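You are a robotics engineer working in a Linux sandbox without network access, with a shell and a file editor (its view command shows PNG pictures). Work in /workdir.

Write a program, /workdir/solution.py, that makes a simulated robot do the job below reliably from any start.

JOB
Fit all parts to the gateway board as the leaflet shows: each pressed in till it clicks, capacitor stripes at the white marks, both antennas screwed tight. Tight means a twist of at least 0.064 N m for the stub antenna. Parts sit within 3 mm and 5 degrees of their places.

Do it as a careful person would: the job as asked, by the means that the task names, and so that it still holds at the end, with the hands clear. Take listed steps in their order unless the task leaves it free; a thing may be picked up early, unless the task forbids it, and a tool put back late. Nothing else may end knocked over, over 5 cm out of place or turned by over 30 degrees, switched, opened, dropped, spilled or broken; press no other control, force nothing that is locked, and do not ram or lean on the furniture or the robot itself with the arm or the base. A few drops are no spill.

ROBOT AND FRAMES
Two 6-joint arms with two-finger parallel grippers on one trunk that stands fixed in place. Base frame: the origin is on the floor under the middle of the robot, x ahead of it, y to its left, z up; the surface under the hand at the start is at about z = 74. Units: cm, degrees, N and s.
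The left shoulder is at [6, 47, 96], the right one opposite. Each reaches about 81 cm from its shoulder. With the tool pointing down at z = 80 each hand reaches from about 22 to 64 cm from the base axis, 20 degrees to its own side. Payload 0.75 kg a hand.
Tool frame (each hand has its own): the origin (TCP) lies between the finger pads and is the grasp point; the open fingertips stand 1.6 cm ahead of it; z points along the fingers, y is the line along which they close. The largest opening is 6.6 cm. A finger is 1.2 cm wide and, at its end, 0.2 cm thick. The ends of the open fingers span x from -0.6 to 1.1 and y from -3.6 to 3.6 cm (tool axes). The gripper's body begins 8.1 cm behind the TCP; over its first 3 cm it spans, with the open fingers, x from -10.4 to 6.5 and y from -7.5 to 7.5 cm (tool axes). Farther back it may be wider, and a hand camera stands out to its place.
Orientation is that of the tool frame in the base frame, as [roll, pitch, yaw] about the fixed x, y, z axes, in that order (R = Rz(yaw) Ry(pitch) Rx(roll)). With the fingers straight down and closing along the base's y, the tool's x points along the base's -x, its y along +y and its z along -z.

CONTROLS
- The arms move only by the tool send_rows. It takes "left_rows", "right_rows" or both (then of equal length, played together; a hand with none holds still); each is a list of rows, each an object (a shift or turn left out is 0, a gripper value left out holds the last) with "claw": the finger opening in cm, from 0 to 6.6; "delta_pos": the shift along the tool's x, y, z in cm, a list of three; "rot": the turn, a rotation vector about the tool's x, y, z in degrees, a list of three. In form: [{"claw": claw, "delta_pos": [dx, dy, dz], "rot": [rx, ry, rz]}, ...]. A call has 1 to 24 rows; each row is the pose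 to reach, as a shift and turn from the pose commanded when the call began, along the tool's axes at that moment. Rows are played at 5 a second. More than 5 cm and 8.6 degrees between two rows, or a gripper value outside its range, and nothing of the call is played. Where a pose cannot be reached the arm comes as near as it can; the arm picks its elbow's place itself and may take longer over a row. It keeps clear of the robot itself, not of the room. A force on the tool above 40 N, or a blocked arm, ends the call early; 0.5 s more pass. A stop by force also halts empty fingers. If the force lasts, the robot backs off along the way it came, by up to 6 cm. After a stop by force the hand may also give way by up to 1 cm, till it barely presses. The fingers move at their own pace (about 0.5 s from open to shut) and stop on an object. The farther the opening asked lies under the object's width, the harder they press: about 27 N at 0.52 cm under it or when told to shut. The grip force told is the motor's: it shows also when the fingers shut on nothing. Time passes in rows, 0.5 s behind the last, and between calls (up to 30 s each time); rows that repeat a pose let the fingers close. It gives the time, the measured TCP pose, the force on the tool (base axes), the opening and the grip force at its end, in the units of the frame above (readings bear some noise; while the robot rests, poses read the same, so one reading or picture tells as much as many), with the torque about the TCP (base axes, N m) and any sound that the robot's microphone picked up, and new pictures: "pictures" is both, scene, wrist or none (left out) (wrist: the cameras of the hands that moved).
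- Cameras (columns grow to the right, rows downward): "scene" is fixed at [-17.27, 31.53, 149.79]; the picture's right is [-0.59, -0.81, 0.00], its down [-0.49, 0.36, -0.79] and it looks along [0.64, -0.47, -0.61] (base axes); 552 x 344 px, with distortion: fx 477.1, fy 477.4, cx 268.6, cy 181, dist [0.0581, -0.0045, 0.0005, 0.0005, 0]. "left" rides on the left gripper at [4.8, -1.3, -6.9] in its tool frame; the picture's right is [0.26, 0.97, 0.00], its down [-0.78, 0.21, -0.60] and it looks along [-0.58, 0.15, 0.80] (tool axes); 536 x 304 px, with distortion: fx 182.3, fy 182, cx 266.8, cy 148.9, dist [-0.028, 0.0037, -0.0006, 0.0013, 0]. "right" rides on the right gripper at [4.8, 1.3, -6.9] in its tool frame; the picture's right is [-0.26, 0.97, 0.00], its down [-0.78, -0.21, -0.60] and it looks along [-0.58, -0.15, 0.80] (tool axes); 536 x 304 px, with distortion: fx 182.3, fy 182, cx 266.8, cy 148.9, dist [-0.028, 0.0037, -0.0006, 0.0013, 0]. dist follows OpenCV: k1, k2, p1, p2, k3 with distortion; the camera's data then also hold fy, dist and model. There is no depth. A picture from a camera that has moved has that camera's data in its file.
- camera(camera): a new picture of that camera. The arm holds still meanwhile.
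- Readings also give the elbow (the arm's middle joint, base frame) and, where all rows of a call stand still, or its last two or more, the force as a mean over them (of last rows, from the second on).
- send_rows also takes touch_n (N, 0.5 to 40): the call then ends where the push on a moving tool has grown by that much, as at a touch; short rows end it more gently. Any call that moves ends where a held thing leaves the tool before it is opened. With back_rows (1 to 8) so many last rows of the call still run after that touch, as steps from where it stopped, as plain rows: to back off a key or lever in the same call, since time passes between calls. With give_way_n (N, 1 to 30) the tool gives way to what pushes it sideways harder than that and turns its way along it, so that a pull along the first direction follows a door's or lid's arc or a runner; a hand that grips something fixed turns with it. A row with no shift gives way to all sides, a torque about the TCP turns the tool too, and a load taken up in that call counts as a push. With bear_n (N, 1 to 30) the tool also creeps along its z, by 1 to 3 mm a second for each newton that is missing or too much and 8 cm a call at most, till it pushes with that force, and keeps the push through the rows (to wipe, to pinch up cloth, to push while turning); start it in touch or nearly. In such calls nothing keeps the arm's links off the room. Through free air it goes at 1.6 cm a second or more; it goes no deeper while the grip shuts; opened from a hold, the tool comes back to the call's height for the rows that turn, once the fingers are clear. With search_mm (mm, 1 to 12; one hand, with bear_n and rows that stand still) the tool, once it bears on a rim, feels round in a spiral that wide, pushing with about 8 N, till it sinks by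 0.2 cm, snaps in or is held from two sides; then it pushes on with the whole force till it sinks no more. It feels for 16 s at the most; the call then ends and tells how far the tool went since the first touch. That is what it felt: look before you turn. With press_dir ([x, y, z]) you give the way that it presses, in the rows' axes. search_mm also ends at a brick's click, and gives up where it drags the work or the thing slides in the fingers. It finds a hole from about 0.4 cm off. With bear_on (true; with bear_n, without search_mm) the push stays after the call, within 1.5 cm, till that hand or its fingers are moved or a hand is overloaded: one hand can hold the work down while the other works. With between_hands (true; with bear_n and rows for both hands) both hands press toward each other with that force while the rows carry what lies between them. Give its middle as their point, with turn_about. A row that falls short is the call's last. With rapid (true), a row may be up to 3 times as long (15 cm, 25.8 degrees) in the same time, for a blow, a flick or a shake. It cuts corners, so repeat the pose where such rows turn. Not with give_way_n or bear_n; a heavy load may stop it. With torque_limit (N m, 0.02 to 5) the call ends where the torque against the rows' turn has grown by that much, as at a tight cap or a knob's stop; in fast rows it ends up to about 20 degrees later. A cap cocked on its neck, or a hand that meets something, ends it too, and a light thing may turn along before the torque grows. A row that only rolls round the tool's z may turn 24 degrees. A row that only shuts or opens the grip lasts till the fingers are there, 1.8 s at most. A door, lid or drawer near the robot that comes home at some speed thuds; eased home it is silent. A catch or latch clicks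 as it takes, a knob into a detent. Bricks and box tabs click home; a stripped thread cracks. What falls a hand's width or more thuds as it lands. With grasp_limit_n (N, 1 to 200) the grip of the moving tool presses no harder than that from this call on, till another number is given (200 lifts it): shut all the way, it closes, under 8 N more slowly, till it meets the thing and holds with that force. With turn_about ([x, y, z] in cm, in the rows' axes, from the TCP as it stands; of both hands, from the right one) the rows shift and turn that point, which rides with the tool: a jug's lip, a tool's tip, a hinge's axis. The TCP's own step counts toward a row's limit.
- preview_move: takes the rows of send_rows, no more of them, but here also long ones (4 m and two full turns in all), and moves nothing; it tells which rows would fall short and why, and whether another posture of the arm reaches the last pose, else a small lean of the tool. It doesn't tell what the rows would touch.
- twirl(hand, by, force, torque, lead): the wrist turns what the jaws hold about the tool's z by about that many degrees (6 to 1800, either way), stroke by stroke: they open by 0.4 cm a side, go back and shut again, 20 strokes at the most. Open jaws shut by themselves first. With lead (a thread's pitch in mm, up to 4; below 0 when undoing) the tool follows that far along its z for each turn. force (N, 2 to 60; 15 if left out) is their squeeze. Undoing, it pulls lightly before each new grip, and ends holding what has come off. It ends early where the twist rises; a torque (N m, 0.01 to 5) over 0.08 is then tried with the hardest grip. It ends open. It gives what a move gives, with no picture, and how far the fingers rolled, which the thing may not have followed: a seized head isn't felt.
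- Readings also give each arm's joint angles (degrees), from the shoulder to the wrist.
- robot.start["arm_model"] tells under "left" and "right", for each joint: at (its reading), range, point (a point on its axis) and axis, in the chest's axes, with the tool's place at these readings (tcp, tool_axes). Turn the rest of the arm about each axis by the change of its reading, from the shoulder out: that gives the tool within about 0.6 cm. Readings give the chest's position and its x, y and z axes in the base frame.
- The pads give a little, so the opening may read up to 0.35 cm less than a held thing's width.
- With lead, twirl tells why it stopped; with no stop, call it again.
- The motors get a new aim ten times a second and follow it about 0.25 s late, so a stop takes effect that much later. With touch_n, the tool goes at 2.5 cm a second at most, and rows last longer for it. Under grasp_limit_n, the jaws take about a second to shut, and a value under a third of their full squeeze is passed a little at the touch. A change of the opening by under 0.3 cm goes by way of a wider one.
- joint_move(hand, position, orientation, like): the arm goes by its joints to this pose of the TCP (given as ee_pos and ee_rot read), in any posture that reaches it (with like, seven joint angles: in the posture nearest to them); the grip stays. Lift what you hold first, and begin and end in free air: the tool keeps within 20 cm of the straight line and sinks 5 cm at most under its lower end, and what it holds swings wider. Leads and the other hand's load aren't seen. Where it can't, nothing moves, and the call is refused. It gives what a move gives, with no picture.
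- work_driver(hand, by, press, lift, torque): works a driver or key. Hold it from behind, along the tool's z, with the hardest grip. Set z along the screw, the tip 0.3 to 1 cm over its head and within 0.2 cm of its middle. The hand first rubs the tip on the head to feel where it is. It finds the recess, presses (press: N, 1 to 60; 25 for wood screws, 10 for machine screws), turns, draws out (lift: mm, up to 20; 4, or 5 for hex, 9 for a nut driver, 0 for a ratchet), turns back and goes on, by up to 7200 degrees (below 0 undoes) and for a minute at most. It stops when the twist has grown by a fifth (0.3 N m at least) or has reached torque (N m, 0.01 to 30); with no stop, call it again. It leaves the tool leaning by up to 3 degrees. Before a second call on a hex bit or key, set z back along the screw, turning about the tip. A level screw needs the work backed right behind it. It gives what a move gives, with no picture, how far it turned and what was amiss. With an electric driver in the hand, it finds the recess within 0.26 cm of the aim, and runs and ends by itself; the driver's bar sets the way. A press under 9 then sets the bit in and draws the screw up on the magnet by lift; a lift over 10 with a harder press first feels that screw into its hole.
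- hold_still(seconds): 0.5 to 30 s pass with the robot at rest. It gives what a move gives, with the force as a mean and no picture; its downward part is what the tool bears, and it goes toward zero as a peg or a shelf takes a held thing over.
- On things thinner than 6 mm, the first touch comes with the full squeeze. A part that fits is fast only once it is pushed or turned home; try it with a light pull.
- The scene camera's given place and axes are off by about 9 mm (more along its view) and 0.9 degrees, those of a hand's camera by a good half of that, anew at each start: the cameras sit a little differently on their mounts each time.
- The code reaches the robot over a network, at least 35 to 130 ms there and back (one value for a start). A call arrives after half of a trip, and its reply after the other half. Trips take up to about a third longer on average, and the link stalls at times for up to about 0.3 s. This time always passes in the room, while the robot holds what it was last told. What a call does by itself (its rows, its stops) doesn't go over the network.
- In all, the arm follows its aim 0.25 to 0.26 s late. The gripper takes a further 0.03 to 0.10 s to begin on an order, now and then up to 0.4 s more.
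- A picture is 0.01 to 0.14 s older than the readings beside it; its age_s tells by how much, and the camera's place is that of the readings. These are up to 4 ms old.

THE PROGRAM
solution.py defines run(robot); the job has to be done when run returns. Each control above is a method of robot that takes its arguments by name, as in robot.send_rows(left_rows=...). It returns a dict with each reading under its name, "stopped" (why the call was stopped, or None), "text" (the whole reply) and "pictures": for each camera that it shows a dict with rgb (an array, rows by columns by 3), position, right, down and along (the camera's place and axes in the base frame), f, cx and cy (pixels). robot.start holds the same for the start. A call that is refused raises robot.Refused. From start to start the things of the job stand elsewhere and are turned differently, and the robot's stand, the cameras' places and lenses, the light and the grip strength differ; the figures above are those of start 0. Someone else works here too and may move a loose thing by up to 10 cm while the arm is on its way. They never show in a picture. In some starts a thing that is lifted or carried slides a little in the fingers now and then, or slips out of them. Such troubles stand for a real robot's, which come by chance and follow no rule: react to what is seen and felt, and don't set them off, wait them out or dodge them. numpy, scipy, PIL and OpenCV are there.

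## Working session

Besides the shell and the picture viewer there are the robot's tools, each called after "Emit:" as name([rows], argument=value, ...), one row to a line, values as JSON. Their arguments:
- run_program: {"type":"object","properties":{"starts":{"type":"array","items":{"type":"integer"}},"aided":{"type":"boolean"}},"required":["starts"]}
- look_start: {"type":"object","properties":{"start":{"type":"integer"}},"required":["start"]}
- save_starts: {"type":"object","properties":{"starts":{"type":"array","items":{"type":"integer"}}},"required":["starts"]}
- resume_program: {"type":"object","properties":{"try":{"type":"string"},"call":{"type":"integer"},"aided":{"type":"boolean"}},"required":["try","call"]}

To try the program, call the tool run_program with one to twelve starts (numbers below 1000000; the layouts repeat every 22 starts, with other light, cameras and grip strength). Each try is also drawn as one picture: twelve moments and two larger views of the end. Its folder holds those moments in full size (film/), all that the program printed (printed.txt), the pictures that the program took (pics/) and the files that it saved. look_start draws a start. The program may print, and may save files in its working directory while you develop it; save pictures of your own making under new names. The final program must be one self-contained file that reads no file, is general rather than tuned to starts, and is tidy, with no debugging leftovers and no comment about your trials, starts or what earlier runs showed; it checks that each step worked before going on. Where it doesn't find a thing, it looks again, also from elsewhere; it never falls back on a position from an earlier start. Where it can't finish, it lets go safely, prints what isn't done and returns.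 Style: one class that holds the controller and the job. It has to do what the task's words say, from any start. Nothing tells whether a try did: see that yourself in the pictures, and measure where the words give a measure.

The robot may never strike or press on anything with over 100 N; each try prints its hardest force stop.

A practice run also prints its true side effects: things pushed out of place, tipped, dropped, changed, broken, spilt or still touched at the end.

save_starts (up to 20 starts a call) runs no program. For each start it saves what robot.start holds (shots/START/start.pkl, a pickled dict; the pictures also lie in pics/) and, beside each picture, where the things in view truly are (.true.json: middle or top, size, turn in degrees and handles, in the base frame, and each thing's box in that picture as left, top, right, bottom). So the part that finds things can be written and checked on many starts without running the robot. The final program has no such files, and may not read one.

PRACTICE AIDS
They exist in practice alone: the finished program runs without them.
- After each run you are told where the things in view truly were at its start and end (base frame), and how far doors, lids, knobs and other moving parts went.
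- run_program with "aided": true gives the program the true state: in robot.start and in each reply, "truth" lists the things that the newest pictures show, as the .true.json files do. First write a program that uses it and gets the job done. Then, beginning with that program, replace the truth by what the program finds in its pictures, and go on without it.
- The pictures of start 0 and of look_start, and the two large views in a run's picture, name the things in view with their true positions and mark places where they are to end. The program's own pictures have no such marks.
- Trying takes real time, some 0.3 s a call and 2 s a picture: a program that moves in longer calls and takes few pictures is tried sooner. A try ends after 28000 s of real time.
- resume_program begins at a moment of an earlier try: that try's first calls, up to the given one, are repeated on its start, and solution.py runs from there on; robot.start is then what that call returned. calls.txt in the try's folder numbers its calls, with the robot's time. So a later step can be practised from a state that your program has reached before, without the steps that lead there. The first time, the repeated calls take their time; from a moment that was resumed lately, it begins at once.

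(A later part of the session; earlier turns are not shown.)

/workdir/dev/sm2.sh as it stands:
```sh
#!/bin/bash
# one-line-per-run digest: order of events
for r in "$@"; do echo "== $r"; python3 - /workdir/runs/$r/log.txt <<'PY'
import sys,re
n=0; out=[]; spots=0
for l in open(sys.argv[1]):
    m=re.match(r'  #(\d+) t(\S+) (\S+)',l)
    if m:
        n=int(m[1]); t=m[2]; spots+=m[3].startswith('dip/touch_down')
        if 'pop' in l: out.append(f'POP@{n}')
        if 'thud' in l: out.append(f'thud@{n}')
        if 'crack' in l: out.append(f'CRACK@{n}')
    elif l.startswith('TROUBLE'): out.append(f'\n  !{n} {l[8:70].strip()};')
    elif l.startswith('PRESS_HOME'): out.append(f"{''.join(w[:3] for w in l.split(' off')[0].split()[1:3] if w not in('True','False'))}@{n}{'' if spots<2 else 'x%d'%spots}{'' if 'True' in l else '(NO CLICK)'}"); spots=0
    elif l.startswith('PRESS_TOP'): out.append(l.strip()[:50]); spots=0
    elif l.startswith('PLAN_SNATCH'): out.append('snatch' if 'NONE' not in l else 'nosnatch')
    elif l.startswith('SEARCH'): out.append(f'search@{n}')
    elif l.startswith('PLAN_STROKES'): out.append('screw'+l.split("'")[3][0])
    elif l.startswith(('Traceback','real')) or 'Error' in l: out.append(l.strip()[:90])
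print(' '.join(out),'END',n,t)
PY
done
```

Emit:
run_program(starts=[1,3,4,6,7,8,10,11], aided=true)

```text
start 1: the program ran to its end; ended at 2357 s after 1269 calls; force stops 1, the hardest at 40 N; side effects: gate board is still touched; picture: runs/026_start1/film.png
truly, at the start (base frame, cm): medium shield can middle [49.6, 20.3, 74.6], turned -151.0 degrees; small shield can middle [44.0, -75.7, 75.0], turned 128.0 degrees; long shield can middle [60.8, 3.9, 74.9], turned 37.0 degrees; heat sink middle [67.7, -52.5, 75.0], turned -16.0 degrees; heat sink middle [49.5, 3.3, 75.5], turned -75.0 degrees; blade fuse middle [30.9, -31.5, 74.2], turned 113.0 degrees; blade fuse middle [35.8, -38.5, 74.2], turned -142.0 degrees; three-way terminal plug middle [33.3, -64.0, 75.2], turned -55.0 degrees; four-way terminal plug middle [55.7, 18.9, 75.2], turned -78.0 degrees; five-way terminal plug middle [63.0, -42.1, 75.2], turned -118.0 degrees; plug-in relay middle [53.7, -3.9, 76.2], turned 158.0 degrees; plug-in relay middle [46.7, -47.5, 75.2], turned 90.0 degrees; plug-in relay middle [62.1, -6.4, 75.7], turned -148.0 degrees; capacitor middle [51.3, -52.6, 76.2], turned 26.0 degrees; capacitor middle [30.6, -51.6, 75.1], turned 127.0 degrees; radio card middle [50.7, -59.5, 75.1], turned -103.0 degrees
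truly, at the end (base frame, cm): medium shield can middle [53.8, -24.0, 77.2], turned 90.0 degrees; small shield can middle [53.8, -29.2, 77.2], turned -90.0 degrees; long shield can middle [53.8, -35.2, 77.2], turned -90.0 degrees; heat sink middle [48.0, -26.2, 77.9], turned 90.0 degrees; heat sink middle [48.0, -31.6, 77.9], turned 90.0 degrees; blade fuse middle [42.4, -31.6, 77.8], turned -90.0 degrees; blade fuse middle [42.4, -34.2, 77.8], turned -90.0 degrees; three-way terminal plug middle [42.0, -18.4, 77.9], turned -90.0 degrees; four-way terminal plug middle [42.0, -22.5, 78.0], turned -90.0 degrees; five-way terminal plug middle [42.0, -27.2, 78.0], turned -89.0 degrees; plug-in relay middle [42.4, -37.0, 78.5], turned -90.0 degrees; plug-in relay middle [45.5, -41.8, 77.8], turned 55.0 degrees; plug-in relay middle [42.4, -39.6, 78.5], turned -90.0 degrees; capacitor middle [48.0, -18.1, 77.8], turned -90.0 degrees; capacitor middle [48.0, -21.5, 77.8], turned -90.0 degrees; radio card middle [48.0, -36.8, 78.6], turned -90.0 degrees
ENOUGH
t 2357.1 seated 19

start 3: the program ran to its end; ended at 1209 s after 543 calls; force stops 0; side effects: none; picture: runs/026_start3/film.png
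truly, at the start (base frame, cm): medium shield can middle [51.9, 5.4, 75.1], turned 94.0 degrees; small shield can middle [60.4, -38.8, 74.9], turned -29.0 degrees; long shield can middle [66.0, -17.8, 74.6], turned -95.0 degrees; heat sink middle [36.0, -70.0, 75.0], turned -5.0 degrees; heat sink middle [34.2, 23.5, 75.0], turned -5.0 degrees; blade fuse middle [32.0, -23.7, 74.2], turned -51.0 degrees; blade fuse middle [49.0, 26.6, 74.2], turned -78.0 degrees; three-way terminal plug middle [52.8, -44.1, 75.7], turned 15.0 degrees; four-way terminal plug middle [61.8, 7.3, 74.7], turned 88.0 degrees; five-way terminal plug middle [40.5, -58.2, 75.7], turned 162.0 degrees; plug-in relay middle [48.4, 13.6, 76.2], turned -74.0 degrees; plug-in relay middle [29.5, -47.3, 75.7], turned -22.0 degrees; plug-in relay middle [31.4, -11.1, 75.7], turned -131.0 degrees; capacitor middle [72.4, -38.0, 75.1], turned -68.0 degrees; capacitor middle [57.3, -39.6, 75.7], turned -29.0 degrees; radio card middle [46.0, -49.5, 75.1], turned -125.0 degrees
truly, at the end (base frame, cm): medium shield can middle [53.8, -14.0, 77.2], turned -90.0 degrees; small shield can middle [53.8, -19.2, 77.2], turned 0.0 degrees; long shield can middle [53.8, -25.2, 77.2], turned -90.0 degrees; heat sink middle [48.0, -16.2, 77.9], turned -90.0 degrees; heat sink middle [48.0, -21.6, 77.9], turned -89.0 degrees; blade fuse middle [32.0, -23.7, 74.2], turned -51.0 degrees; blade fuse middle [42.4, -24.2, 77.8], turned -90.0 degrees; three-way terminal plug middle [52.8, -44.1, 75.7], turned 15.0 degrees; four-way terminal plug middle [61.8, 7.3, 74.7], turned 88.0 degrees; five-way terminal plug middle [40.5, -58.2, 75.7], turned 162.0 degrees; plug-in relay middle [48.4, 13.6, 76.2], turned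 -74.0 degrees; plug-in relay middle [29.5, -47.3, 75.7], turned -22.0 degrees; plug-in relay middle [31.4, -11.1, 75.7], turned -131.0 degrees; capacitor middle [72.4, -38.0, 75.1], turned -68.0 degrees; capacitor middle [57.2, -39.6, 75.7], turned -28.0 degrees; radio card middle [46.0, -49.5, 75.1], turned -125.0 degrees
ENOUGH
t 1208.5 seated 6

start 4: the program ran to its end; ended at 2117 s after 1132 calls; force stops 0; side effects: none; picture: runs/026_start4/film.png
truly, at the start (base frame, cm): medium shield can middle [39.2, 14.5, 74.6], turned -100.0 degrees; small shield can middle [59.4, -71.0, 75.1], turned 154.0 degrees; long shield can middle [68.3, -41.8, 74.6], turned 142.0 degrees; heat sink middle [30.4, -54.4, 75.0], turned 57.0 degrees; heat sink middle [59.6, 16.9, 75.3], turned 85.0 degrees; blade fuse middle [75.4, -52.5, 74.2], turned -115.0 degrees; blade fuse middle [50.4, 5.2, 74.7], turned 151.0 degrees; three-way terminal plug middle [57.9, -60.6, 75.7], turned -63.0 degrees; four-way terminal plug middle [51.0, 11.3, 75.7], turned -104.0 degrees; five-way terminal plug middle [74.5, -45.2, 75.2], turned -43.0 degrees; plug-in relay middle [34.3, -19.8, 75.7], turned 170.0 degrees; plug-in relay middle [56.5, -50.3, 76.2], turned -45.0 degrees; plug-in relay middle [37.5, -33.5, 75.7], turned -165.0 degrees; capacitor middle [61.4, -51.3, 76.5], turned -94.0 degrees; capacitor middle [53.0, -46.9, 75.1], turned 92.0 degrees; radio card middle [37.8, -63.1, 74.6], turned -25.0 degrees
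truly, at the end (base frame, cm): medium shield can middle [58.8, -24.0, 77.2], turned -90.0 degrees; small shield can middle [58.8, -29.2, 77.2], turned -90.0 degrees; long shield can middle [58.8, -35.2, 77.2], turned -91.0 degrees; heat sink middle [53.0, -26.2, 77.9], turned -90.0 degrees; heat sink middle [53.0, -31.6, 77.9], turned 89.0 degrees; three-way terminal plug middle [47.0, -18.4, 78.0], turned -90.0 degrees; four-way terminal plug middle [46.9, -22.5, 78.0], turned -91.0 degrees; five-way terminal plug middle [46.9, -27.3, 77.9], turned -90.0 degrees; plug-in relay middle [47.4, -37.0, 78.5], turned -90.0 degrees; plug-in relay middle [47.3, -39.6, 78.5], turned -90.0 degrees; plug-in relay middle [47.3, -42.2, 78.5], turned -90.0 degrees; capacitor middle [53.0, -18.1, 77.8], turned -90.0 degrees; capacitor middle [53.0, -21.5, 77.8], turned -90.0 degrees; radio card middle [53.0, -36.8, 78.6], turned -90.0 degrees; radio card middle [53.0, -41.4, 78.6], turned -90.0 degrees; stub antenna middle [59.0, -18.0, 79.9], turned -38.0 degrees
All parts clicked in, and both antennas are tight.
t 2116.7 seated 19

start 6: the program ran to its end; ended at 1805 s after 930 calls; force stops 1, the hardest at 55 N; side effects: none; picture: runs/026_start6/film.png
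truly, at the start (base frame, cm): medium shield can middle [47.3, -1.1, 75.1], turned 84.0 degrees; small shield can middle [64.7, -34.9, 74.6], turned -103.0 degrees; long shield can middle [62.6, -27.0, 74.6], turned 171.0 degrees; heat sink middle [51.5, -58.6, 75.5], turned -20.0 degrees; heat sink middle [31.6, 5.0, 75.0], turned -167.0 degrees; blade fuse middle [62.1, -42.4, 74.2], turned 3.0 degrees; blade fuse middle [52.6, -12.3, 74.5], turned 90.0 degrees; three-way terminal plug middle [46.1, -56.9, 75.7], turned 15.0 degrees; four-way terminal plug middle [61.9, -11.8, 75.2], turned -142.0 degrees; five-way terminal plug middle [40.6, -69.6, 75.7], turned -145.0 degrees; plug-in relay middle [45.0, 4.9, 76.2], turned 30.0 degrees; plug-in relay middle [26.6, -48.2, 75.7], turned -86.0 degrees; plug-in relay middle [34.6, -2.3, 75.7], turned 160.0 degrees; capacitor middle [68.9, -54.3, 75.1], turned 104.0 degrees; capacitor middle [61.0, -47.5, 75.1], turned 13.0 degrees; radio card middle [29.9, -36.5, 74.6], turned 16.0 degrees
truly, at the end (base frame, cm): medium shield can middle [53.8, -24.0, 77.2], turned 90.0 degrees; small shield can middle [53.8, -29.2, 77.2], turned 180.0 degrees; long shield can middle [53.8, -35.2, 77.2], turned -90.0 degrees; heat sink middle [48.0, -31.6, 77.9], turned -91.0 degrees; heat sink middle [48.0, -26.2, 77.9], turned -90.0 degrees; blade fuse middle [42.4, -31.6, 77.9], turned -90.0 degrees; blade fuse middle [42.4, -34.2, 77.8], turned -90.0 degrees; three-way terminal plug middle [42.0, -18.4, 77.9], turned -90.0 degrees; four-way terminal plug middle [42.0, -22.5, 77.9], turned -91.0 degrees; five-way terminal plug middle [41.9, -27.3, 77.9], turned -90.0 degrees; plug-in relay middle [42.4, -39.6, 78.5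], turned 90.0 degrees; plug-in relay middle [42.4, -37.0, 78.5], turned -90.0 degrees; plug-in relay middle [42.4, -42.2, 78.5], turned 90.0 degrees; capacitor middle [48.0, -18.1, 77.8], turned -90.0 degrees; capacitor middle [48.0, -21.5, 77.9], turned -90.0 degrees; radio card middle [48.0, -36.8, 78.6], turned -90.0 degrees
All parts clicked in, and both antennas are tight.
t 1804.7 seated 19

start 7: the program ran to its end; ended at 1893 s after 984 calls; force stops 0; side effects: none; picture: runs/026_start7/film.png
truly, at the start (base frame, cm): medium shield can middle [59.6, 11.5, 74.9], turned 180.0 degrees; small shield can middle [64.2, -18.5, 74.6], turned -1.0 degrees; long shield can middle [32.1, -0.2, 74.6], turned 78.0 degrees; heat sink middle [63.4, -30.2, 75.0], turned -149.0 degrees; heat sink middle [44.0, 14.9, 75.5], turned 74.0 degrees; blade fuse middle [62.7, -45.6, 74.2], turned 168.0 degrees; blade fuse middle [54.8, 4.5, 74.7], turned -25.0 degrees; three-way terminal plug middle [65.6, -41.9, 75.2], turned 151.0 degrees; four-way terminal plug middle [35.3, 24.1, 75.2], turned -147.0 degrees; five-way terminal plug middle [42.3, -67.4, 74.7], turned 21.0 degrees; plug-in relay middle [29.4, -9.6, 75.7], turned -87.0 degrees; plug-in relay middle [28.6, -46.8, 75.7], turned -180.0 degrees; plug-in relay middle [24.4, 6.0, 75.7], turned 1.0 degrees; capacitor middle [56.7, -44.1, 75.6], turned 132.0 degrees; capacitor middle [37.1, -37.1, 75.1], turned 135.0 degrees; radio card middle [52.2, -52.6, 75.1], turned 93.0 degrees
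truly, at the end (base frame, cm): medium shield can middle [53.8, -14.0, 77.2], turned 89.0 degrees; small shield can middle [53.8, -19.2, 77.2], turned 0.0 degrees; long shield can middle [53.8, -25.2, 77.2], turned -90.0 degrees; heat sink middle [48.0, -16.2, 77.9], turned 90.0 degrees; heat sink middle [48.0, -21.6, 77.9], turned 90.0 degrees; blade fuse middle [42.4, -21.6, 77.8], turned 90.0 degrees; blade fuse middle [42.4, -24.2, 77.8], turned 90.0 degrees; three-way terminal plug middle [42.0, -8.4, 77.9], turned -90.0 degrees; four-way terminal plug middle [41.9, -12.5, 78.0], turned -90.0 degrees; five-way terminal plug middle [41.9, -17.3, 78.0], turned -90.0 degrees; plug-in relay middle [42.3, -29.6, 78.5], turned -90.0 degrees; plug-in relay middle [42.4, -27.0, 78.5], turned -90.0 degrees; plug-in relay middle [42.3, -32.2, 78.5], turned -90.0 degrees; capacitor middle [48.2, -8.1, 77.9], turned -90.0 degrees; capacitor middle [48.0, -11.5, 77.9], turned -90.0 degrees; radio card middle [48.0, -26.8, 78.6], turned -90.0 degrees
All parts clicked in, and both antennas are tight.
t 1892.9 seated 19

start 8: the program ran to its end; ended at 1747 s after 919 calls; force stops 0; side effects: none; picture: runs/026_start8/film.png
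truly, at the start (base frame, cm): medium shield can middle [29.1, -24.8, 74.6], turned -45.0 degrees; small shield can middle [49.5, -57.8, 75.1], turned 164.0 degrees; long shield can middle [30.1, -8.8, 74.6], turned -95.0 degrees; heat sink middle [56.0, -48.2, 75.5], turned -98.0 degrees; heat sink middle [53.3, -7.2, 75.5], turned -149.0 degrees; blade fuse middle [27.0, -43.9, 74.2], turned -7.0 degrees; blade fuse middle [62.7, -31.5, 74.2], turned -125.0 degrees; three-way terminal plug middle [40.5, -69.2, 75.7], turned -20.0 degrees; four-way terminal plug middle [36.1, 9.9, 75.2], turned -158.0 degrees; five-way terminal plug middle [65.0, -46.2, 75.2], turned 98.0 degrees; plug-in relay middle [53.5, 14.7, 76.2], turned 48.0 degrees; plug-in relay middle [69.2, -68.4, 75.7], turned 178.0 degrees; plug-in relay middle [63.9, -15.3, 75.7], turned 67.0 degrees; capacitor middle [65.3, -56.3, 75.1], turned -126.0 degrees; capacitor middle [50.5, -48.9, 76.2], turned -75.0 degrees; radio card middle [64.5, -68.5, 74.6], turned -100.0 degrees
truly, at the end (base frame, cm): medium shield can middle [53.8, -24.0, 77.2], turned -91.0 degrees; small shield can middle [53.8, -29.2, 77.2], turned 0.0 degrees; long shield can middle [53.8, -35.2, 77.2], turned -90.0 degrees; heat sink middle [48.0, -26.2, 77.9], turned -90.0 degrees; heat sink middle [48.0, -31.6, 77.9], turned 90.0 degrees; blade fuse middle [42.4, -31.6, 77.8], turned -90.0 degrees; blade fuse middle [42.3, -34.2, 77.9], turned 90.0 degrees; three-way terminal plug middle [41.9, -18.4, 78.0], turned -90.0 degrees; four-way terminal plug middle [41.9, -22.5, 78.0], turned -91.0 degrees; five-way terminal plug middle [41.9, -27.3, 77.9], turned -90.0 degrees; plug-in relay middle [42.3, -42.2, 78.5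], turned 90.0 degrees; plug-in relay middle [42.4, -37.0, 78.5], turned 90.0 degrees; plug-in relay middle [42.4, -39.6, 78.5], turned -90.0 degrees; capacitor middle [48.0, -21.5, 77.8], turned -90.0 degrees; capacitor middle [48.0, -18.1, 77.8], turned -90.0 degrees; radio card middle [48.0, -36.8, 78.6], turned -90.0 degrees
All parts clicked in, and both antennas are tight.
t 1747.2 seated 19

start 10: the program ran to its end; ended at 2244 s after 1085 calls; force stops 2, the hardest at 44 N; side effects: gate card is still touched; picture: runs/026_start10/film.png
truly, at the start (base frame, cm): medium shield can middle [33.5, 13.1, 74.6], turned 105.0 degrees; small shield can middle [30.5, -55.0, 74.6], turned -62.0 degrees; long shield can middle [65.7, -8.2, 74.6], turned -140.0 degrees; heat sink middle [55.0, -53.0, 75.5], turned -178.0 degrees; heat sink middle [58.5, 8.7, 75.5], turned -88.0 degrees; blade fuse middle [65.1, -42.3, 74.2], turned -14.0 degrees; blade fuse middle [68.2, -17.5, 74.2], turned 88.0 degrees; three-way terminal plug middle [48.9, -63.8, 75.7], turned -146.0 degrees; four-way terminal plug middle [56.6, 1.6, 75.7], turned 43.0 degrees; five-way terminal plug middle [69.1, -28.2, 75.2], turned 104.0 degrees; plug-in relay middle [43.8, 27.0, 75.7], turned 20.0 degrees; plug-in relay middle [51.2, -68.7, 76.2], turned 0.0 degrees; plug-in relay middle [54.6, 24.8, 75.2], turned 167.0 degrees; capacitor middle [60.5, -53.1, 76.4], turned -90.0 degrees; capacitor middle [35.3, -41.9, 75.1], turned 73.0 degrees; radio card middle [35.9, -74.9, 74.6], turned 137.0 degrees
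truly, at the end (base frame, cm): medium shield can middle [58.8, -19.0, 77.2], turned 90.0 degrees; small shield can middle [58.8, -24.2, 77.2], turned -180.0 degrees; long shield can middle [58.8, -30.2, 77.2], turned -90.0 degrees; heat sink middle [53.0, -26.6, 77.9], turned 90.0 degrees; heat sink middle [53.0, -21.2, 77.9], turned -90.0 degrees; blade fuse middle [47.3, -26.6, 77.8], turned 90.0 degrees; blade fuse middle [47.3, -29.2, 77.8], turned -90.0 degrees; three-way terminal plug middle [46.9, -13.4, 78.0], turned -89.0 degrees; four-way terminal plug middle [46.9, -17.5, 78.0], turned -90.0 degrees; five-way terminal plug middle [46.9, -22.3, 77.9], turned -90.0 degrees; plug-in relay middle [47.4, -34.6, 78.5], turned -90.0 degrees; plug-in relay middle [47.4, -32.0, 78.5], turned 90.0 degrees; plug-in relay middle [47.3, -37.2, 78.6], turned 90.0 degrees; capacitor middle [53.0, -16.5, 77.8], turned -90.0 degrees; capacitor middle [53.0, -13.1, 77.9], turned -90.0 degrees; radio card middle [35.8, -29.4, 75.9], turned 11.0 degrees
ENOUGH
t 2244.2 seated 16

start 11: the program ran to its end; ended at 2027 s after 1048 calls; force stops 0; side effects: gate board is still touched; picture: runs/026_start11/film.png
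truly, at the start (base frame, cm): medium shield can middle [57.9, 28.7, 75.1], turned 24.0 degrees; small shield can middle [60.1, -24.9, 74.6], turned -94.0 degrees; long shield can middle [27.1, 14.1, 74.6], turned 13.0 degrees; heat sink middle [66.5, -42.3, 75.0], turned 178.0 degrees; heat sink middle [68.8, 17.3, 75.0], turned 51.0 degrees; blade fuse middle [55.1, -41.5, 74.7], turned 85.0 degrees; blade fuse middle [35.8, 7.7, 74.2], turned 5.0 degrees; three-way terminal plug middle [35.0, -31.6, 75.2], turned -174.0 degrees; four-way terminal plug middle [50.2, 28.5, 75.7], turned 86.0 degrees; five-way terminal plug middle [40.6, -29.7, 75.7], turned 20.0 degrees; plug-in relay middle [61.3, 9.3, 75.7], turned 9.0 degrees; plug-in relay middle [50.3, -49.1, 76.2], turned -34.0 degrees; plug-in relay middle [30.6, 22.7, 75.7], turned 147.0 degrees; capacitor middle [60.9, -34.0, 75.1], turned 65.0 degrees; capacitor middle [52.7, -26.9, 75.1], turned -94.0 degrees; radio card middle [26.9, -12.6, 74.6], turned -29.0 degrees
truly, at the end (base frame, cm): medium shield can middle [53.8, -4.0, 77.2], turned 91.0 degrees; small shield can middle [53.8, -9.2, 77.2], turned -90.0 degrees; long shield can middle [53.8, -15.2, 77.2], turned -90.0 degrees; heat sink middle [48.0, -6.2, 77.9], turned -90.0 degrees; heat sink middle [48.0, -11.6, 77.9], turned 90.0 degrees; blade fuse middle [42.3, -11.6, 77.8], turned 90.0 degrees; blade fuse middle [42.3, -14.2, 77.8], turned 90.0 degrees; three-way terminal plug middle [41.9, 1.5, 78.0], turned -90.0 degrees; four-way terminal plug middle [41.9, -2.5, 77.9], turned -89.0 degrees; five-way terminal plug middle [41.9, -7.4, 78.0], turned -90.0 degrees; plug-in relay middle [42.3, -22.2, 78.5], turned -90.0 degrees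; plug-in relay middle [42.3, -17.0, 78.5], turned 90.0 degrees; plug-in relay middle [42.4, -19.6, 78.5], turned 90.0 degrees; capacitor middle [48.0, 1.9, 77.8], turned -90.0 degrees; capacitor middle [48.0, -1.5, 77.8], turned -90.0 degrees; radio card middle [48.0, -16.8, 78.6], turned -90.0 degrees
ENOUGH
t 2026.6 seated 19
```

```bash
cd /workdir/dev; ./sm2.sh 026_start1 026_start3 2>&1 | cut -c1-220 | head -150
```

```text
== 026_start1
smacan@67 loncan@108 medcan@153 heasin@174 heasin@198 blufus@224 redfus@245 4-wplu@286 3-wplu@309 5-wplu@335 rel@363 
  !480 the relay does not go into K2; rel@509x13 rel@563 cap@613x4 cap@668 POP@716 
  !741 the right arm was stopped: stopped in row 2 (right hand): the; PRESS_TOP ('capacitor', np.True_, []) (0.6s) orarad@791(NO CLICK) PRESS_TOP ('orange radio card', np.False_, []) (0. purrad@841 search@851 orarad@908x
  !1182 the antenna is not between the fingers; screwr 
  !1202 the antenna is not between the fingers; screwr 
  !1225 the antenna is not between the fingers; screwr 
  !1247 the antenna is not between the fingers; screwr 
  !1269 the antenna is not between the fingers; real 3495.7415297031403 cpu 197.923226904 mem 279 END 1269 2357.1
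== 026_start3
smacan@59 loncan@80 medcan@122 heasin@144 heasin@182 blufus@223 
  !260 the red fuse is not gripped as it should be; 
  !280 the red fuse is not gripped as it should be; snatch 
  !301 the red fuse is not gripped as it should be; 
  !322 the red fuse is not gripped as it should be; 
  !342 the red fuse is not gripped as it should be; snatch 
  !363 the red fuse is not gripped as it should be; search@371 search@377 search@382 search@385 search@391 search@399 search@404 search@442 search@481 
  !502 the red fuse is not gripped as it should be; 
  !522 the red fuse is not gripped as it should be; snatch 
  !543 the red fuse is not gripped as it should be; real 1401.0680937767029 cpu 177.839194558 mem 254 END 543 1208.5
```

```bash
cd /workdir/dev; cat sm2.sh; ./sm2.sh 026_start1 026_start4 026_start6 026_start7 026_start8 026_start10 026_start11 2>&1 | cut -c1-900
```

```text
#!/bin/bash
# one-line-per-run digest: order of events
for r in "$@"; do echo "== $r"; python3 - /workdir/runs/$r/log.txt <<'PY'
import sys,re
n=0; out=[]; spots=0
for l in open(sys.argv[1]):
    m=re.match(r'  #(\d+) t(\S+) (\S+)',l)
    if m:
        n=int(m[1]); t=m[2]; spots+=m[3].startswith('dip/touch_down')
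        if 'pop' in l: out.append(f'POP@{n}')
        if 'thud' in l: out.append(f'thud@{n}')
        if 'crack' in l: out.append(f'CRACK@{n}')
    elif l.startswith('TROUBLE'): out.append(f'\n  !{n} {l[8:70].strip()};')
    elif l.startswith('PRESS_HOME'): out.append(f"{''.join(w[:3] for w in l.split(' off')[0].split()[1:3] if w not in('True','False'))}@{n}{'' if spots<2 else 'x%d'%spots}{'' if 'True' in l else '(NO CLICK)'}"); spots=0
    elif l.startswith('PRESS_TOP'): out.append(l.strip()[:50]); spots=0
    elif l.startswith('PLAN_SNATCH'): out.append('snatch' if 'NONE' not in l else 'nosnatch')
    elif l.startswith('SEARCH'): out.append(f'search@{n}')
    elif l.startswith('PLAN_STROKES'): out.append('screw'+l.split("'")[3][0])
    elif l.startswith(('Traceback','real')) or 'Error' in l: out.append(l.strip()[:90])
print(' '.join(out),'END',n,t)
PY
done
== 026_start1
smacan@67 loncan@108 medcan@153 heasin@174 heasin@198 blufus@224 redfus@245 4-wplu@286 3-wplu@309 5-wplu@335 rel@363 
  !480 the relay does not go into K2; rel@509x13 rel@563 cap@613x4 cap@668 POP@716 
  !741 the right arm was stopped: stopped in row 2 (right hand): the; PRESS_TOP ('capacitor', np.True_, []) (0.6s) orarad@791(NO CLICK) PRESS_TOP ('orange radio card', np.False_, []) (0. purrad@841 search@851 orarad@908x3(NO CLICK) PRESS_TOP ('orange radio card', np.False_, []) (0. search@929 orarad@967 ant@989 screwr ant@1157x3(NO CLICK) screwr 
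  !1182 the antenna is not between the fingers; screwr 
  !1202 the antenna is not between the fingers; screwr 
  !1225 the antenna is not between the fingers; screwr 
  !1247 the antenna is not between the fingers; screwr 
  !1269 the antenna is not between the fingers; real 3495.7415297031403 cpu 197.923226904 mem 279 END 1269 2357.1
== 026_start4
loncan@62 medcan@99 POP@126 smacan@126(NO CLICK) PRESS_TOP ('small can', True, ['snap']) (0.4s) heasin@158 heasin@196 snatch redfus@250 blufus@293 snatch 5-wplu@353 3-wplu@377 4-wplu@460 rel@483 
  !598 the relay does not go into K2; rel@633x13 rel@660 
  !672 the capacitor does not sit in the hand as planned; cap@708x2 cap@744 orarad@770 purrad@818x2 ant@842 screwr ant@1002x2 screwr real 3297.31839799881 cpu 185.593429529 mem 289 END 1132 2116.7
== 026_start6
medcan@67 loncan@91 smacan@119 heasin@143 heasin@163 blufus@201 
  !230 the red fuse does not sit in the hand as planned; 
  !255 the red fuse is not gripped as it should be; snatch 
  !275 the red fuse is not gripped as it should be; 
  !281 the right arm was stopped: stopped in row 16 (right hand): the; redfus@302 5-wplu@327 4-wplu@352 3-wplu@376 rel@402 rel@432 rel@460 cap@537 cap@562 orarad@588 purrad@628 ant@650 screwr ant@796 screwr real 2779.510526895523 cpu 160.131688896 mem 257 END 930 1804.7
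== 026_start7
smacan@63 snatch 
  !104 the medium can has been moved; medcan@123 loncan@144 heasin@167 heasin@205 redfus@248 blufus@295 3-wplu@321 4-wplu@346 5-wplu@374 rel@397 rel@421 rel@449 cap@491 
  !543 the capacitor does not sit in the hand as planned; cap@590 purrad@636 orarad@672 ant@696 screwr ant@862 screwr real 3056.6159126758575 cpu 179.902090328 mem 275 END 984 1892.9
== 026_start8
medcan@68 loncan@93 smacan@116 heasin@135 heasin@158 blufus@183 search@236 redfus@274 5-wplu@301 3-wplu@324 4-wplu@350 rel@373 rel@409 rel@435 cap@457 cap@497 snatch 
  !519 the orange radio card has been moved; orarad@561 purrad@603 ant@641x3 screwr ant@789 screwr real 2785.9284093379974 cpu 158.231151061 mem 388 END 919 1747.2
== 026_start10
snatch loncan@82 medcan@103 smacan@128 heasin@167 heasin@186 snatch blufus@246 search@259 redfus@301 5-wplu@326 3-wplu@352 4-wplu@394 rel@447 rel@472 rel@505(NO CLICK) PRESS_TOP ('relay', np.False_, []) (0.4s) search@522 rel@572(NO CLICK) rel@585 
  !596 the capacitor does not sit in the hand as planned; 
  !653 the capacitor is not gripped as it should be; cap@710x5 cap@735 purrad@763(NO CLICK) purrad@781(NO CLICK) 
  !783 the purple radio card does not go into M2; purrad@812 search@824 search@828 search@834 search@841 search@844 search@851 search@859 search@870 search@882 search@925 search@930 search@968 orarad@1011x3(NO CLICK) 
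  !1080 the orange radio card does not go into M1; 
  !1085 the right arm was stopped: stopped in row 6 (right hand): the; real 3138.306678056717 cpu 237.322353038 mem 290 END 1085 2244.2
== 026_start11
loncan@62 medcan@104 smacan@127 heasin@159x2 heasin@197 blufus@246 redfus@266 5-wplu@295 4-wplu@322 3-wplu@349 rel@388 rel@413 rel@453 cap@506 
  !524 the right hand lost its part; search@532 
  !543 the capacitor does not sit in the hand as planned; cap@601 orarad@629 purrad@677 ant@701 screwl ant@900x2(NO CLICK) screwr 
  !923 the antenna is not between the fingers; screwr 
  !944 the antenna is not between the fingers; screwr 
  !964 the antenna is not between the fingers; screwr 
  !985 the antenna is not between the fingers; screwr 
  !1005 the antenna is not between the fingers; screwr 
  !1028 the fingers slid off the antenna; screwr 
  !1048 the antenna is not between the fingers; real 2828.8421301841736 cpu 178.038910839 mem 265 END 1048 2026.6
```

```bash
cd /workdir/src; wc -l *; cat r_screw.py s_job.py z_run.py
```

```text
   183 a_geo.py
   285 b_model.py
   171 b_parts.py
   203 c_see.py
   438 d_fit.py
   107 e_plan.py
   289 m_motion.py
   173 n_calibrate.py
   124 o_find.py
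   137 p_plan.py
   248 q_handle.py
    66 r_screw.py
   147 s_job.py
     4 z_run.py
  2575 total
    # ------------------------------------------------------------ screwing an antenna on

    def plan_strokes(self, part):
        """The hand, the hold and the range of angles for the longest easy strokes on an antenna: on its nut if there is room."""
        obstacles, angles, options = self.obstacles(part), np.arange(360, -360, -STROKE_STEP), []
        for hand, lean, (height, width) in itertools.product(HANDS, (0, 15, -15, 24, -24, 32, -32, 40, -40), ANTENNA_GRIPS):
            axes = about(EY, lean) @ DOWN
            hold = pose(height * EZ - axes @ STROKE_GRIP, axes)
            tools = pose(part.place[:3, 3], about(EZ, angles)) @ hold
            q, costs = self.posture(hand, tools)[0], self.awkwardness(hand, tools)
            good = np.isfinite(costs) & (np.abs(np.diff(q, axis=0, append=q[-1:])).max(1) < 20)
            for opening, room in ((1.6, 0), (STROKE_OPENING, 0.3)):
                good &= clearance(tools, *hand_skin(self.arms[hand].mount, opening), obstacles, 0.5) > room
            for first, count in itertools.product(range(45), range(5, 24, 2)):
                if good[first:first + count].all():
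                    mine = costs[first:first + count]
                    options.append(Record(cost=30 / (count - 1) ** 0.5 + mine.mean() + mine.max() / 2 + height, hand=hand,
                                          hold=hold, width=width, angles=angles[first:first + count]))
        if not options:
            raise Trouble("no hand can turn the antenna")
        return min(options, key=lambda option: option.cost)

    def stroke_path(self, strokes, axis):
        """The joint readings along a stroke that tightens."""
        return self.posture(strokes.hand, pose(axis, about(EZ, strokes.angles)) @ strokes.hold)[0]

    def stroke(self, strokes, axis, usual=None):
        """Turns the antenna under a light push and goes back open; gives the twists read, and whether they rose well over the
        usual ones. Without these, the fingers stay open, which shows the twist of the arm's own friction."""
        hand, arm, foot = strokes.hand, self.arms[strokes.hand], inverse(strokes.hold)
        path, twists, stiff = self.stroke_path(strokes, axis), [], False
        start = self.tool_at(hand, path[0]) @ foot
        self.creep(hand, start, foot)
        self.line_up(hand, start, foot, 0.1)
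        if usual is not None:
            self.rest(hand, 0)
            if abs(arm.width - strokes.width) > 0.3:
                raise Trouble("the antenna is not between the fingers")
        for end in range(3, len(path) + 1, 2):
            self.follow(hand, path[end - 2:end], False, force=usual is not None and (foot, -3 * EZ))
            twists.append(self.reply[hand + "_ft_torque"][2])
            if arm.width < 0.6:
                raise Trouble("the fingers slid off the antenna")
            stiff = usual is not None and (twists - usual[:len(twists)])[-3:].sum() > min(3, len(usual)) * TIGHT_TWIST
            if stiff:
                break
        self.rest(hand, STROKE_OPENING)
        self.follow(hand, self.stroke_path(strokes, axis + 0.2 * EZ)[end - 2::-1])
        return twists, stiff

    def tighten(self, part):
        """Screws down an antenna that stands on its jack, till it is stiff in two strokes running."""
        strokes = self.plan_strokes(part)
        hand, stiff_before = strokes.hand, False
        self.use(hand)
        self.rest(hand, STROKE_OPENING)
        view = self.go_over(hand, self.tool_at(hand, self.stroke_path(strokes, part.place[:3, 3])[0]), 1.5)
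        shift = self.board_shift(view)
        axis = (shift @ part.place)[:3, 3]
        easy, last_turn = [self.stroke(strokes, axis)[0]], part.turns + 5
        while not part.fast and part.turns < last_turn:
            twists, stiff = self.stroke(strokes, axis, np.median(easy, 0))
            part.turns += len(twists) * 2 * STROKE_STEP / 360
            part.fast, stiff_before = stiff and stiff_before and part.turns > THREAD_TURNS, stiff
            easy += [] if stiff or part.turns > THREAD_TURNS else [twists]
        self.lift(hand, 6.5)
    # ------------------------------------------------------------ the job

    def seated(self):
        return [part for part in self.parts if part.state == "seated"]

    def free_sockets(self, kind):
        return [socket for socket in kind.sockets if all(part.socket != socket for part in self.seated())]

    def setbacks_at(self, kind, place):
        """What has gone wrong before with a part at this place."""
        return [setback for setback in self.setbacks if np.linalg.norm(setback.point - middle_of(kind, place)) < 1.5]

    def open_sockets(self, kind):
        """The free sockets for a kind of part that have not been tried too often."""
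        return [socket for socket in self.free_sockets(kind) if len(self.setbacks_at(kind, self.seat_of(kind, socket))) < 5]

    def prepare(self):
        """Finds the station, calibrates both arms on it and looks over the bench."""
        self.locate_station()
        self.calibrate_arm("right", [(0, 0, 1.5), (0, -3, 1.5), (0, 4, 1.5), (0, -8, 1.5), (-3, 8, 1.5), (3, -3, 1.5),
                                     (-3, 0, 1.5), (3, 8, 1.5)])
        self.calibrate_arm("left", [(0, 14, 1), (0, 12, 1), (0, 10, 1), (0, 14, 1), (2, 20, 0), (2, 30, 0)])
        self.perceive(self.sweep(self.bench_spots(), 28))

    def next_part(self, kinds):
        """The most promising loose part of one of these kinds, or else one that may turn out to be such."""
        def setbacks(part):
            return len(self.setbacks_at(part.kind, part.place))

        colours = [colour for family in FAMILIES for kind in kinds if kind.colour in family for colour in family]
        loose = [part for part in self.parts if part.state == "loose" and setbacks(part) < 6]
        likely = [part for part in loose if any(part.kind is kind for kind in kinds)]
        likely = likely or [part for part in loose if part.kind.colour in colours and not part.examined]
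        return min(likely, key=lambda part: setbacks(part) - part.examined / 2 - part.match / 4, default=None)

    def search(self, kinds, thorough):
        """Looks for missing parts: near where one has vanished, or else everywhere, and then with a fresh mind."""
        bench, board = self.bench_spots(), apply(self.station, grid(np.arange(-7.5, 8, 3), np.arange(-13.5, 14, 3), 1))
        if self.vacated:
            point = self.vacated.pop()
            bench, board = (spots[np.linalg.norm(spots - point, axis=1) < 12] for spots in (bench, board))
        elif thorough:
            self.setbacks.clear()
            for part in self.parts:
                part.examined = False
        self.perceive(self.sweep(bench, 21))
        if not self.next_part(kinds):
            self.perceive(self.sweep(board, 17), board_too=True)

    def advance(self, part, sockets):
        """Takes a loose part one stage on: a close look, a carry to a better place, or into one of these sockets."""
        setback = Record(point=middle_of(part.kind, part.place), hand=None)
        failures = sum(earlier.hand is not None for earlier in self.setbacks_at(part.kind, part.place))
        self.setbacks.append(setback)
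        if not part.examined:
            if any(found.examined for found in self.examine(part)):
                self.setbacks.pop()
            return
        plans = [lambda: self.plan(part, sockets[:1]), lambda: sockets[1:] and self.plan(part, sockets[1:]),
                 lambda: self.plan_snatch(part)]
        carry = next(filter(None, (plan() for plan in (plans[::-1] if failures % 3 == 2 else plans))), None)
        if carry is None:
            part.examined = False
            return self.make_room(part) if sockets else None
        setback.hand, setback.axes = carry.hand, (part.place @ carry.hold)[:3, :3]
        earlier = self.setbacks_at(part.kind, part.place)
        self.pick(part, carry)
        self.setbacks = [setback for setback in self.setbacks if all(setback is not other for other in earlier)]
        if carry.rough:
            self.put_aside(carry.hand)
        elif carry.socket is None:
            self.lay_down(part, carry)
        else:
            self.insert(part, carry)

    def make_room(self, part):
        """Takes away the nearest loose neighbour of a part that cannot be grasped."""
        def nearest():
            distances = {np.linalg.norm((other.place - part.place)[:3, 3]): other
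                         for other in self.others(part) if other.state == "loose"}
            if min(distances, default=99) > 10:
                raise Trouble("no way to grasp the %s" % part.kind.name)
            return distances[min(distances)]

        if not nearest().examined:
            self.advance(nearest(), [])
        self.advance(nearest(), [])

    def recover(self):
        """After trouble: eases the arms, lifts them clear and lays down what they hold."""
        for hand, arm in self.arms.items():
            for last_try in (False, False, False, True):
                try:
                    if arm.held and last_try:
                        self.forget(arm.held)
                        self.let_go(hand, arm.width + 1)
                    if arm.held or not arm.in_step or arm.claw == 0:
                        self.rest(hand, None if arm.held or arm.claw else arm.width + 1)
                        self.lift(hand, 2.5)
                    if arm.held:
                        self.put_aside(hand)
                    break
                except (Trouble, self.robot.Refused) as trouble:
                    self.note(trouble)

    def note(self, trouble):
        print("At %.0f s: %s." % (self.reply["clock"], trouble))

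    def attempt(self, action, *arguments):
        """Does something and recovers if it goes wrong; tells whether it went well."""
        try:
            action(*arguments)
            return True
        except (Trouble, self.robot.Refused) as trouble:
            self.note(trouble)
            self.recover()
            return False

    def fit_step(self, kinds):
        """Does one step of the leaflet, as far as it can be done."""
        sweeps, self.setbacks = 0, []
        for _ in range(25 + 15 * sum(len(kind.sockets) for kind in kinds)):
            slack = [part for part in self.seated() if not part.fast and part.turns < 3 * THREAD_TURNS]
            wanted = [kind for kind in kinds if self.open_sockets(kind)]
            part = self.next_part(wanted)
            if self.reply["clock"] > TIME_LIMIT:
                return
            if slack:
                self.attempt(self.tighten if slack[0].kind.name == "antenna" else self.press_top, slack[0])
            elif part:
                self.attempt(self.advance, part, self.open_sockets(part.kind))
            elif wanted and sweeps < 4:
                sweeps += not self.vacated
                self.attempt(self.search, wanted, sweeps > 1)
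            else:
                return

    def work(self):
        """The whole job; ends with the hands empty and clear, and says what is not done."""
        if any(self.attempt(self.prepare) for _ in range(3)):
            for kinds in STEPS * 2:
                self.fit_step(kinds)
            for hand in HANDS:
                any(self.attempt(self.park, hand) for _ in range(3))
        undone = ["%s in %s" % (kind.name, socket) for kind in MODELS for socket in self.free_sockets(kind)]
        undone += ["tightening of " + part.socket for part in self.seated() if not part.fast]
        print("Not done: %s." % ", ".join(undone) if undone else "All parts clicked in, and both antennas are tight.")


def run(robot):
    GatewayAssembler(robot).work()
```

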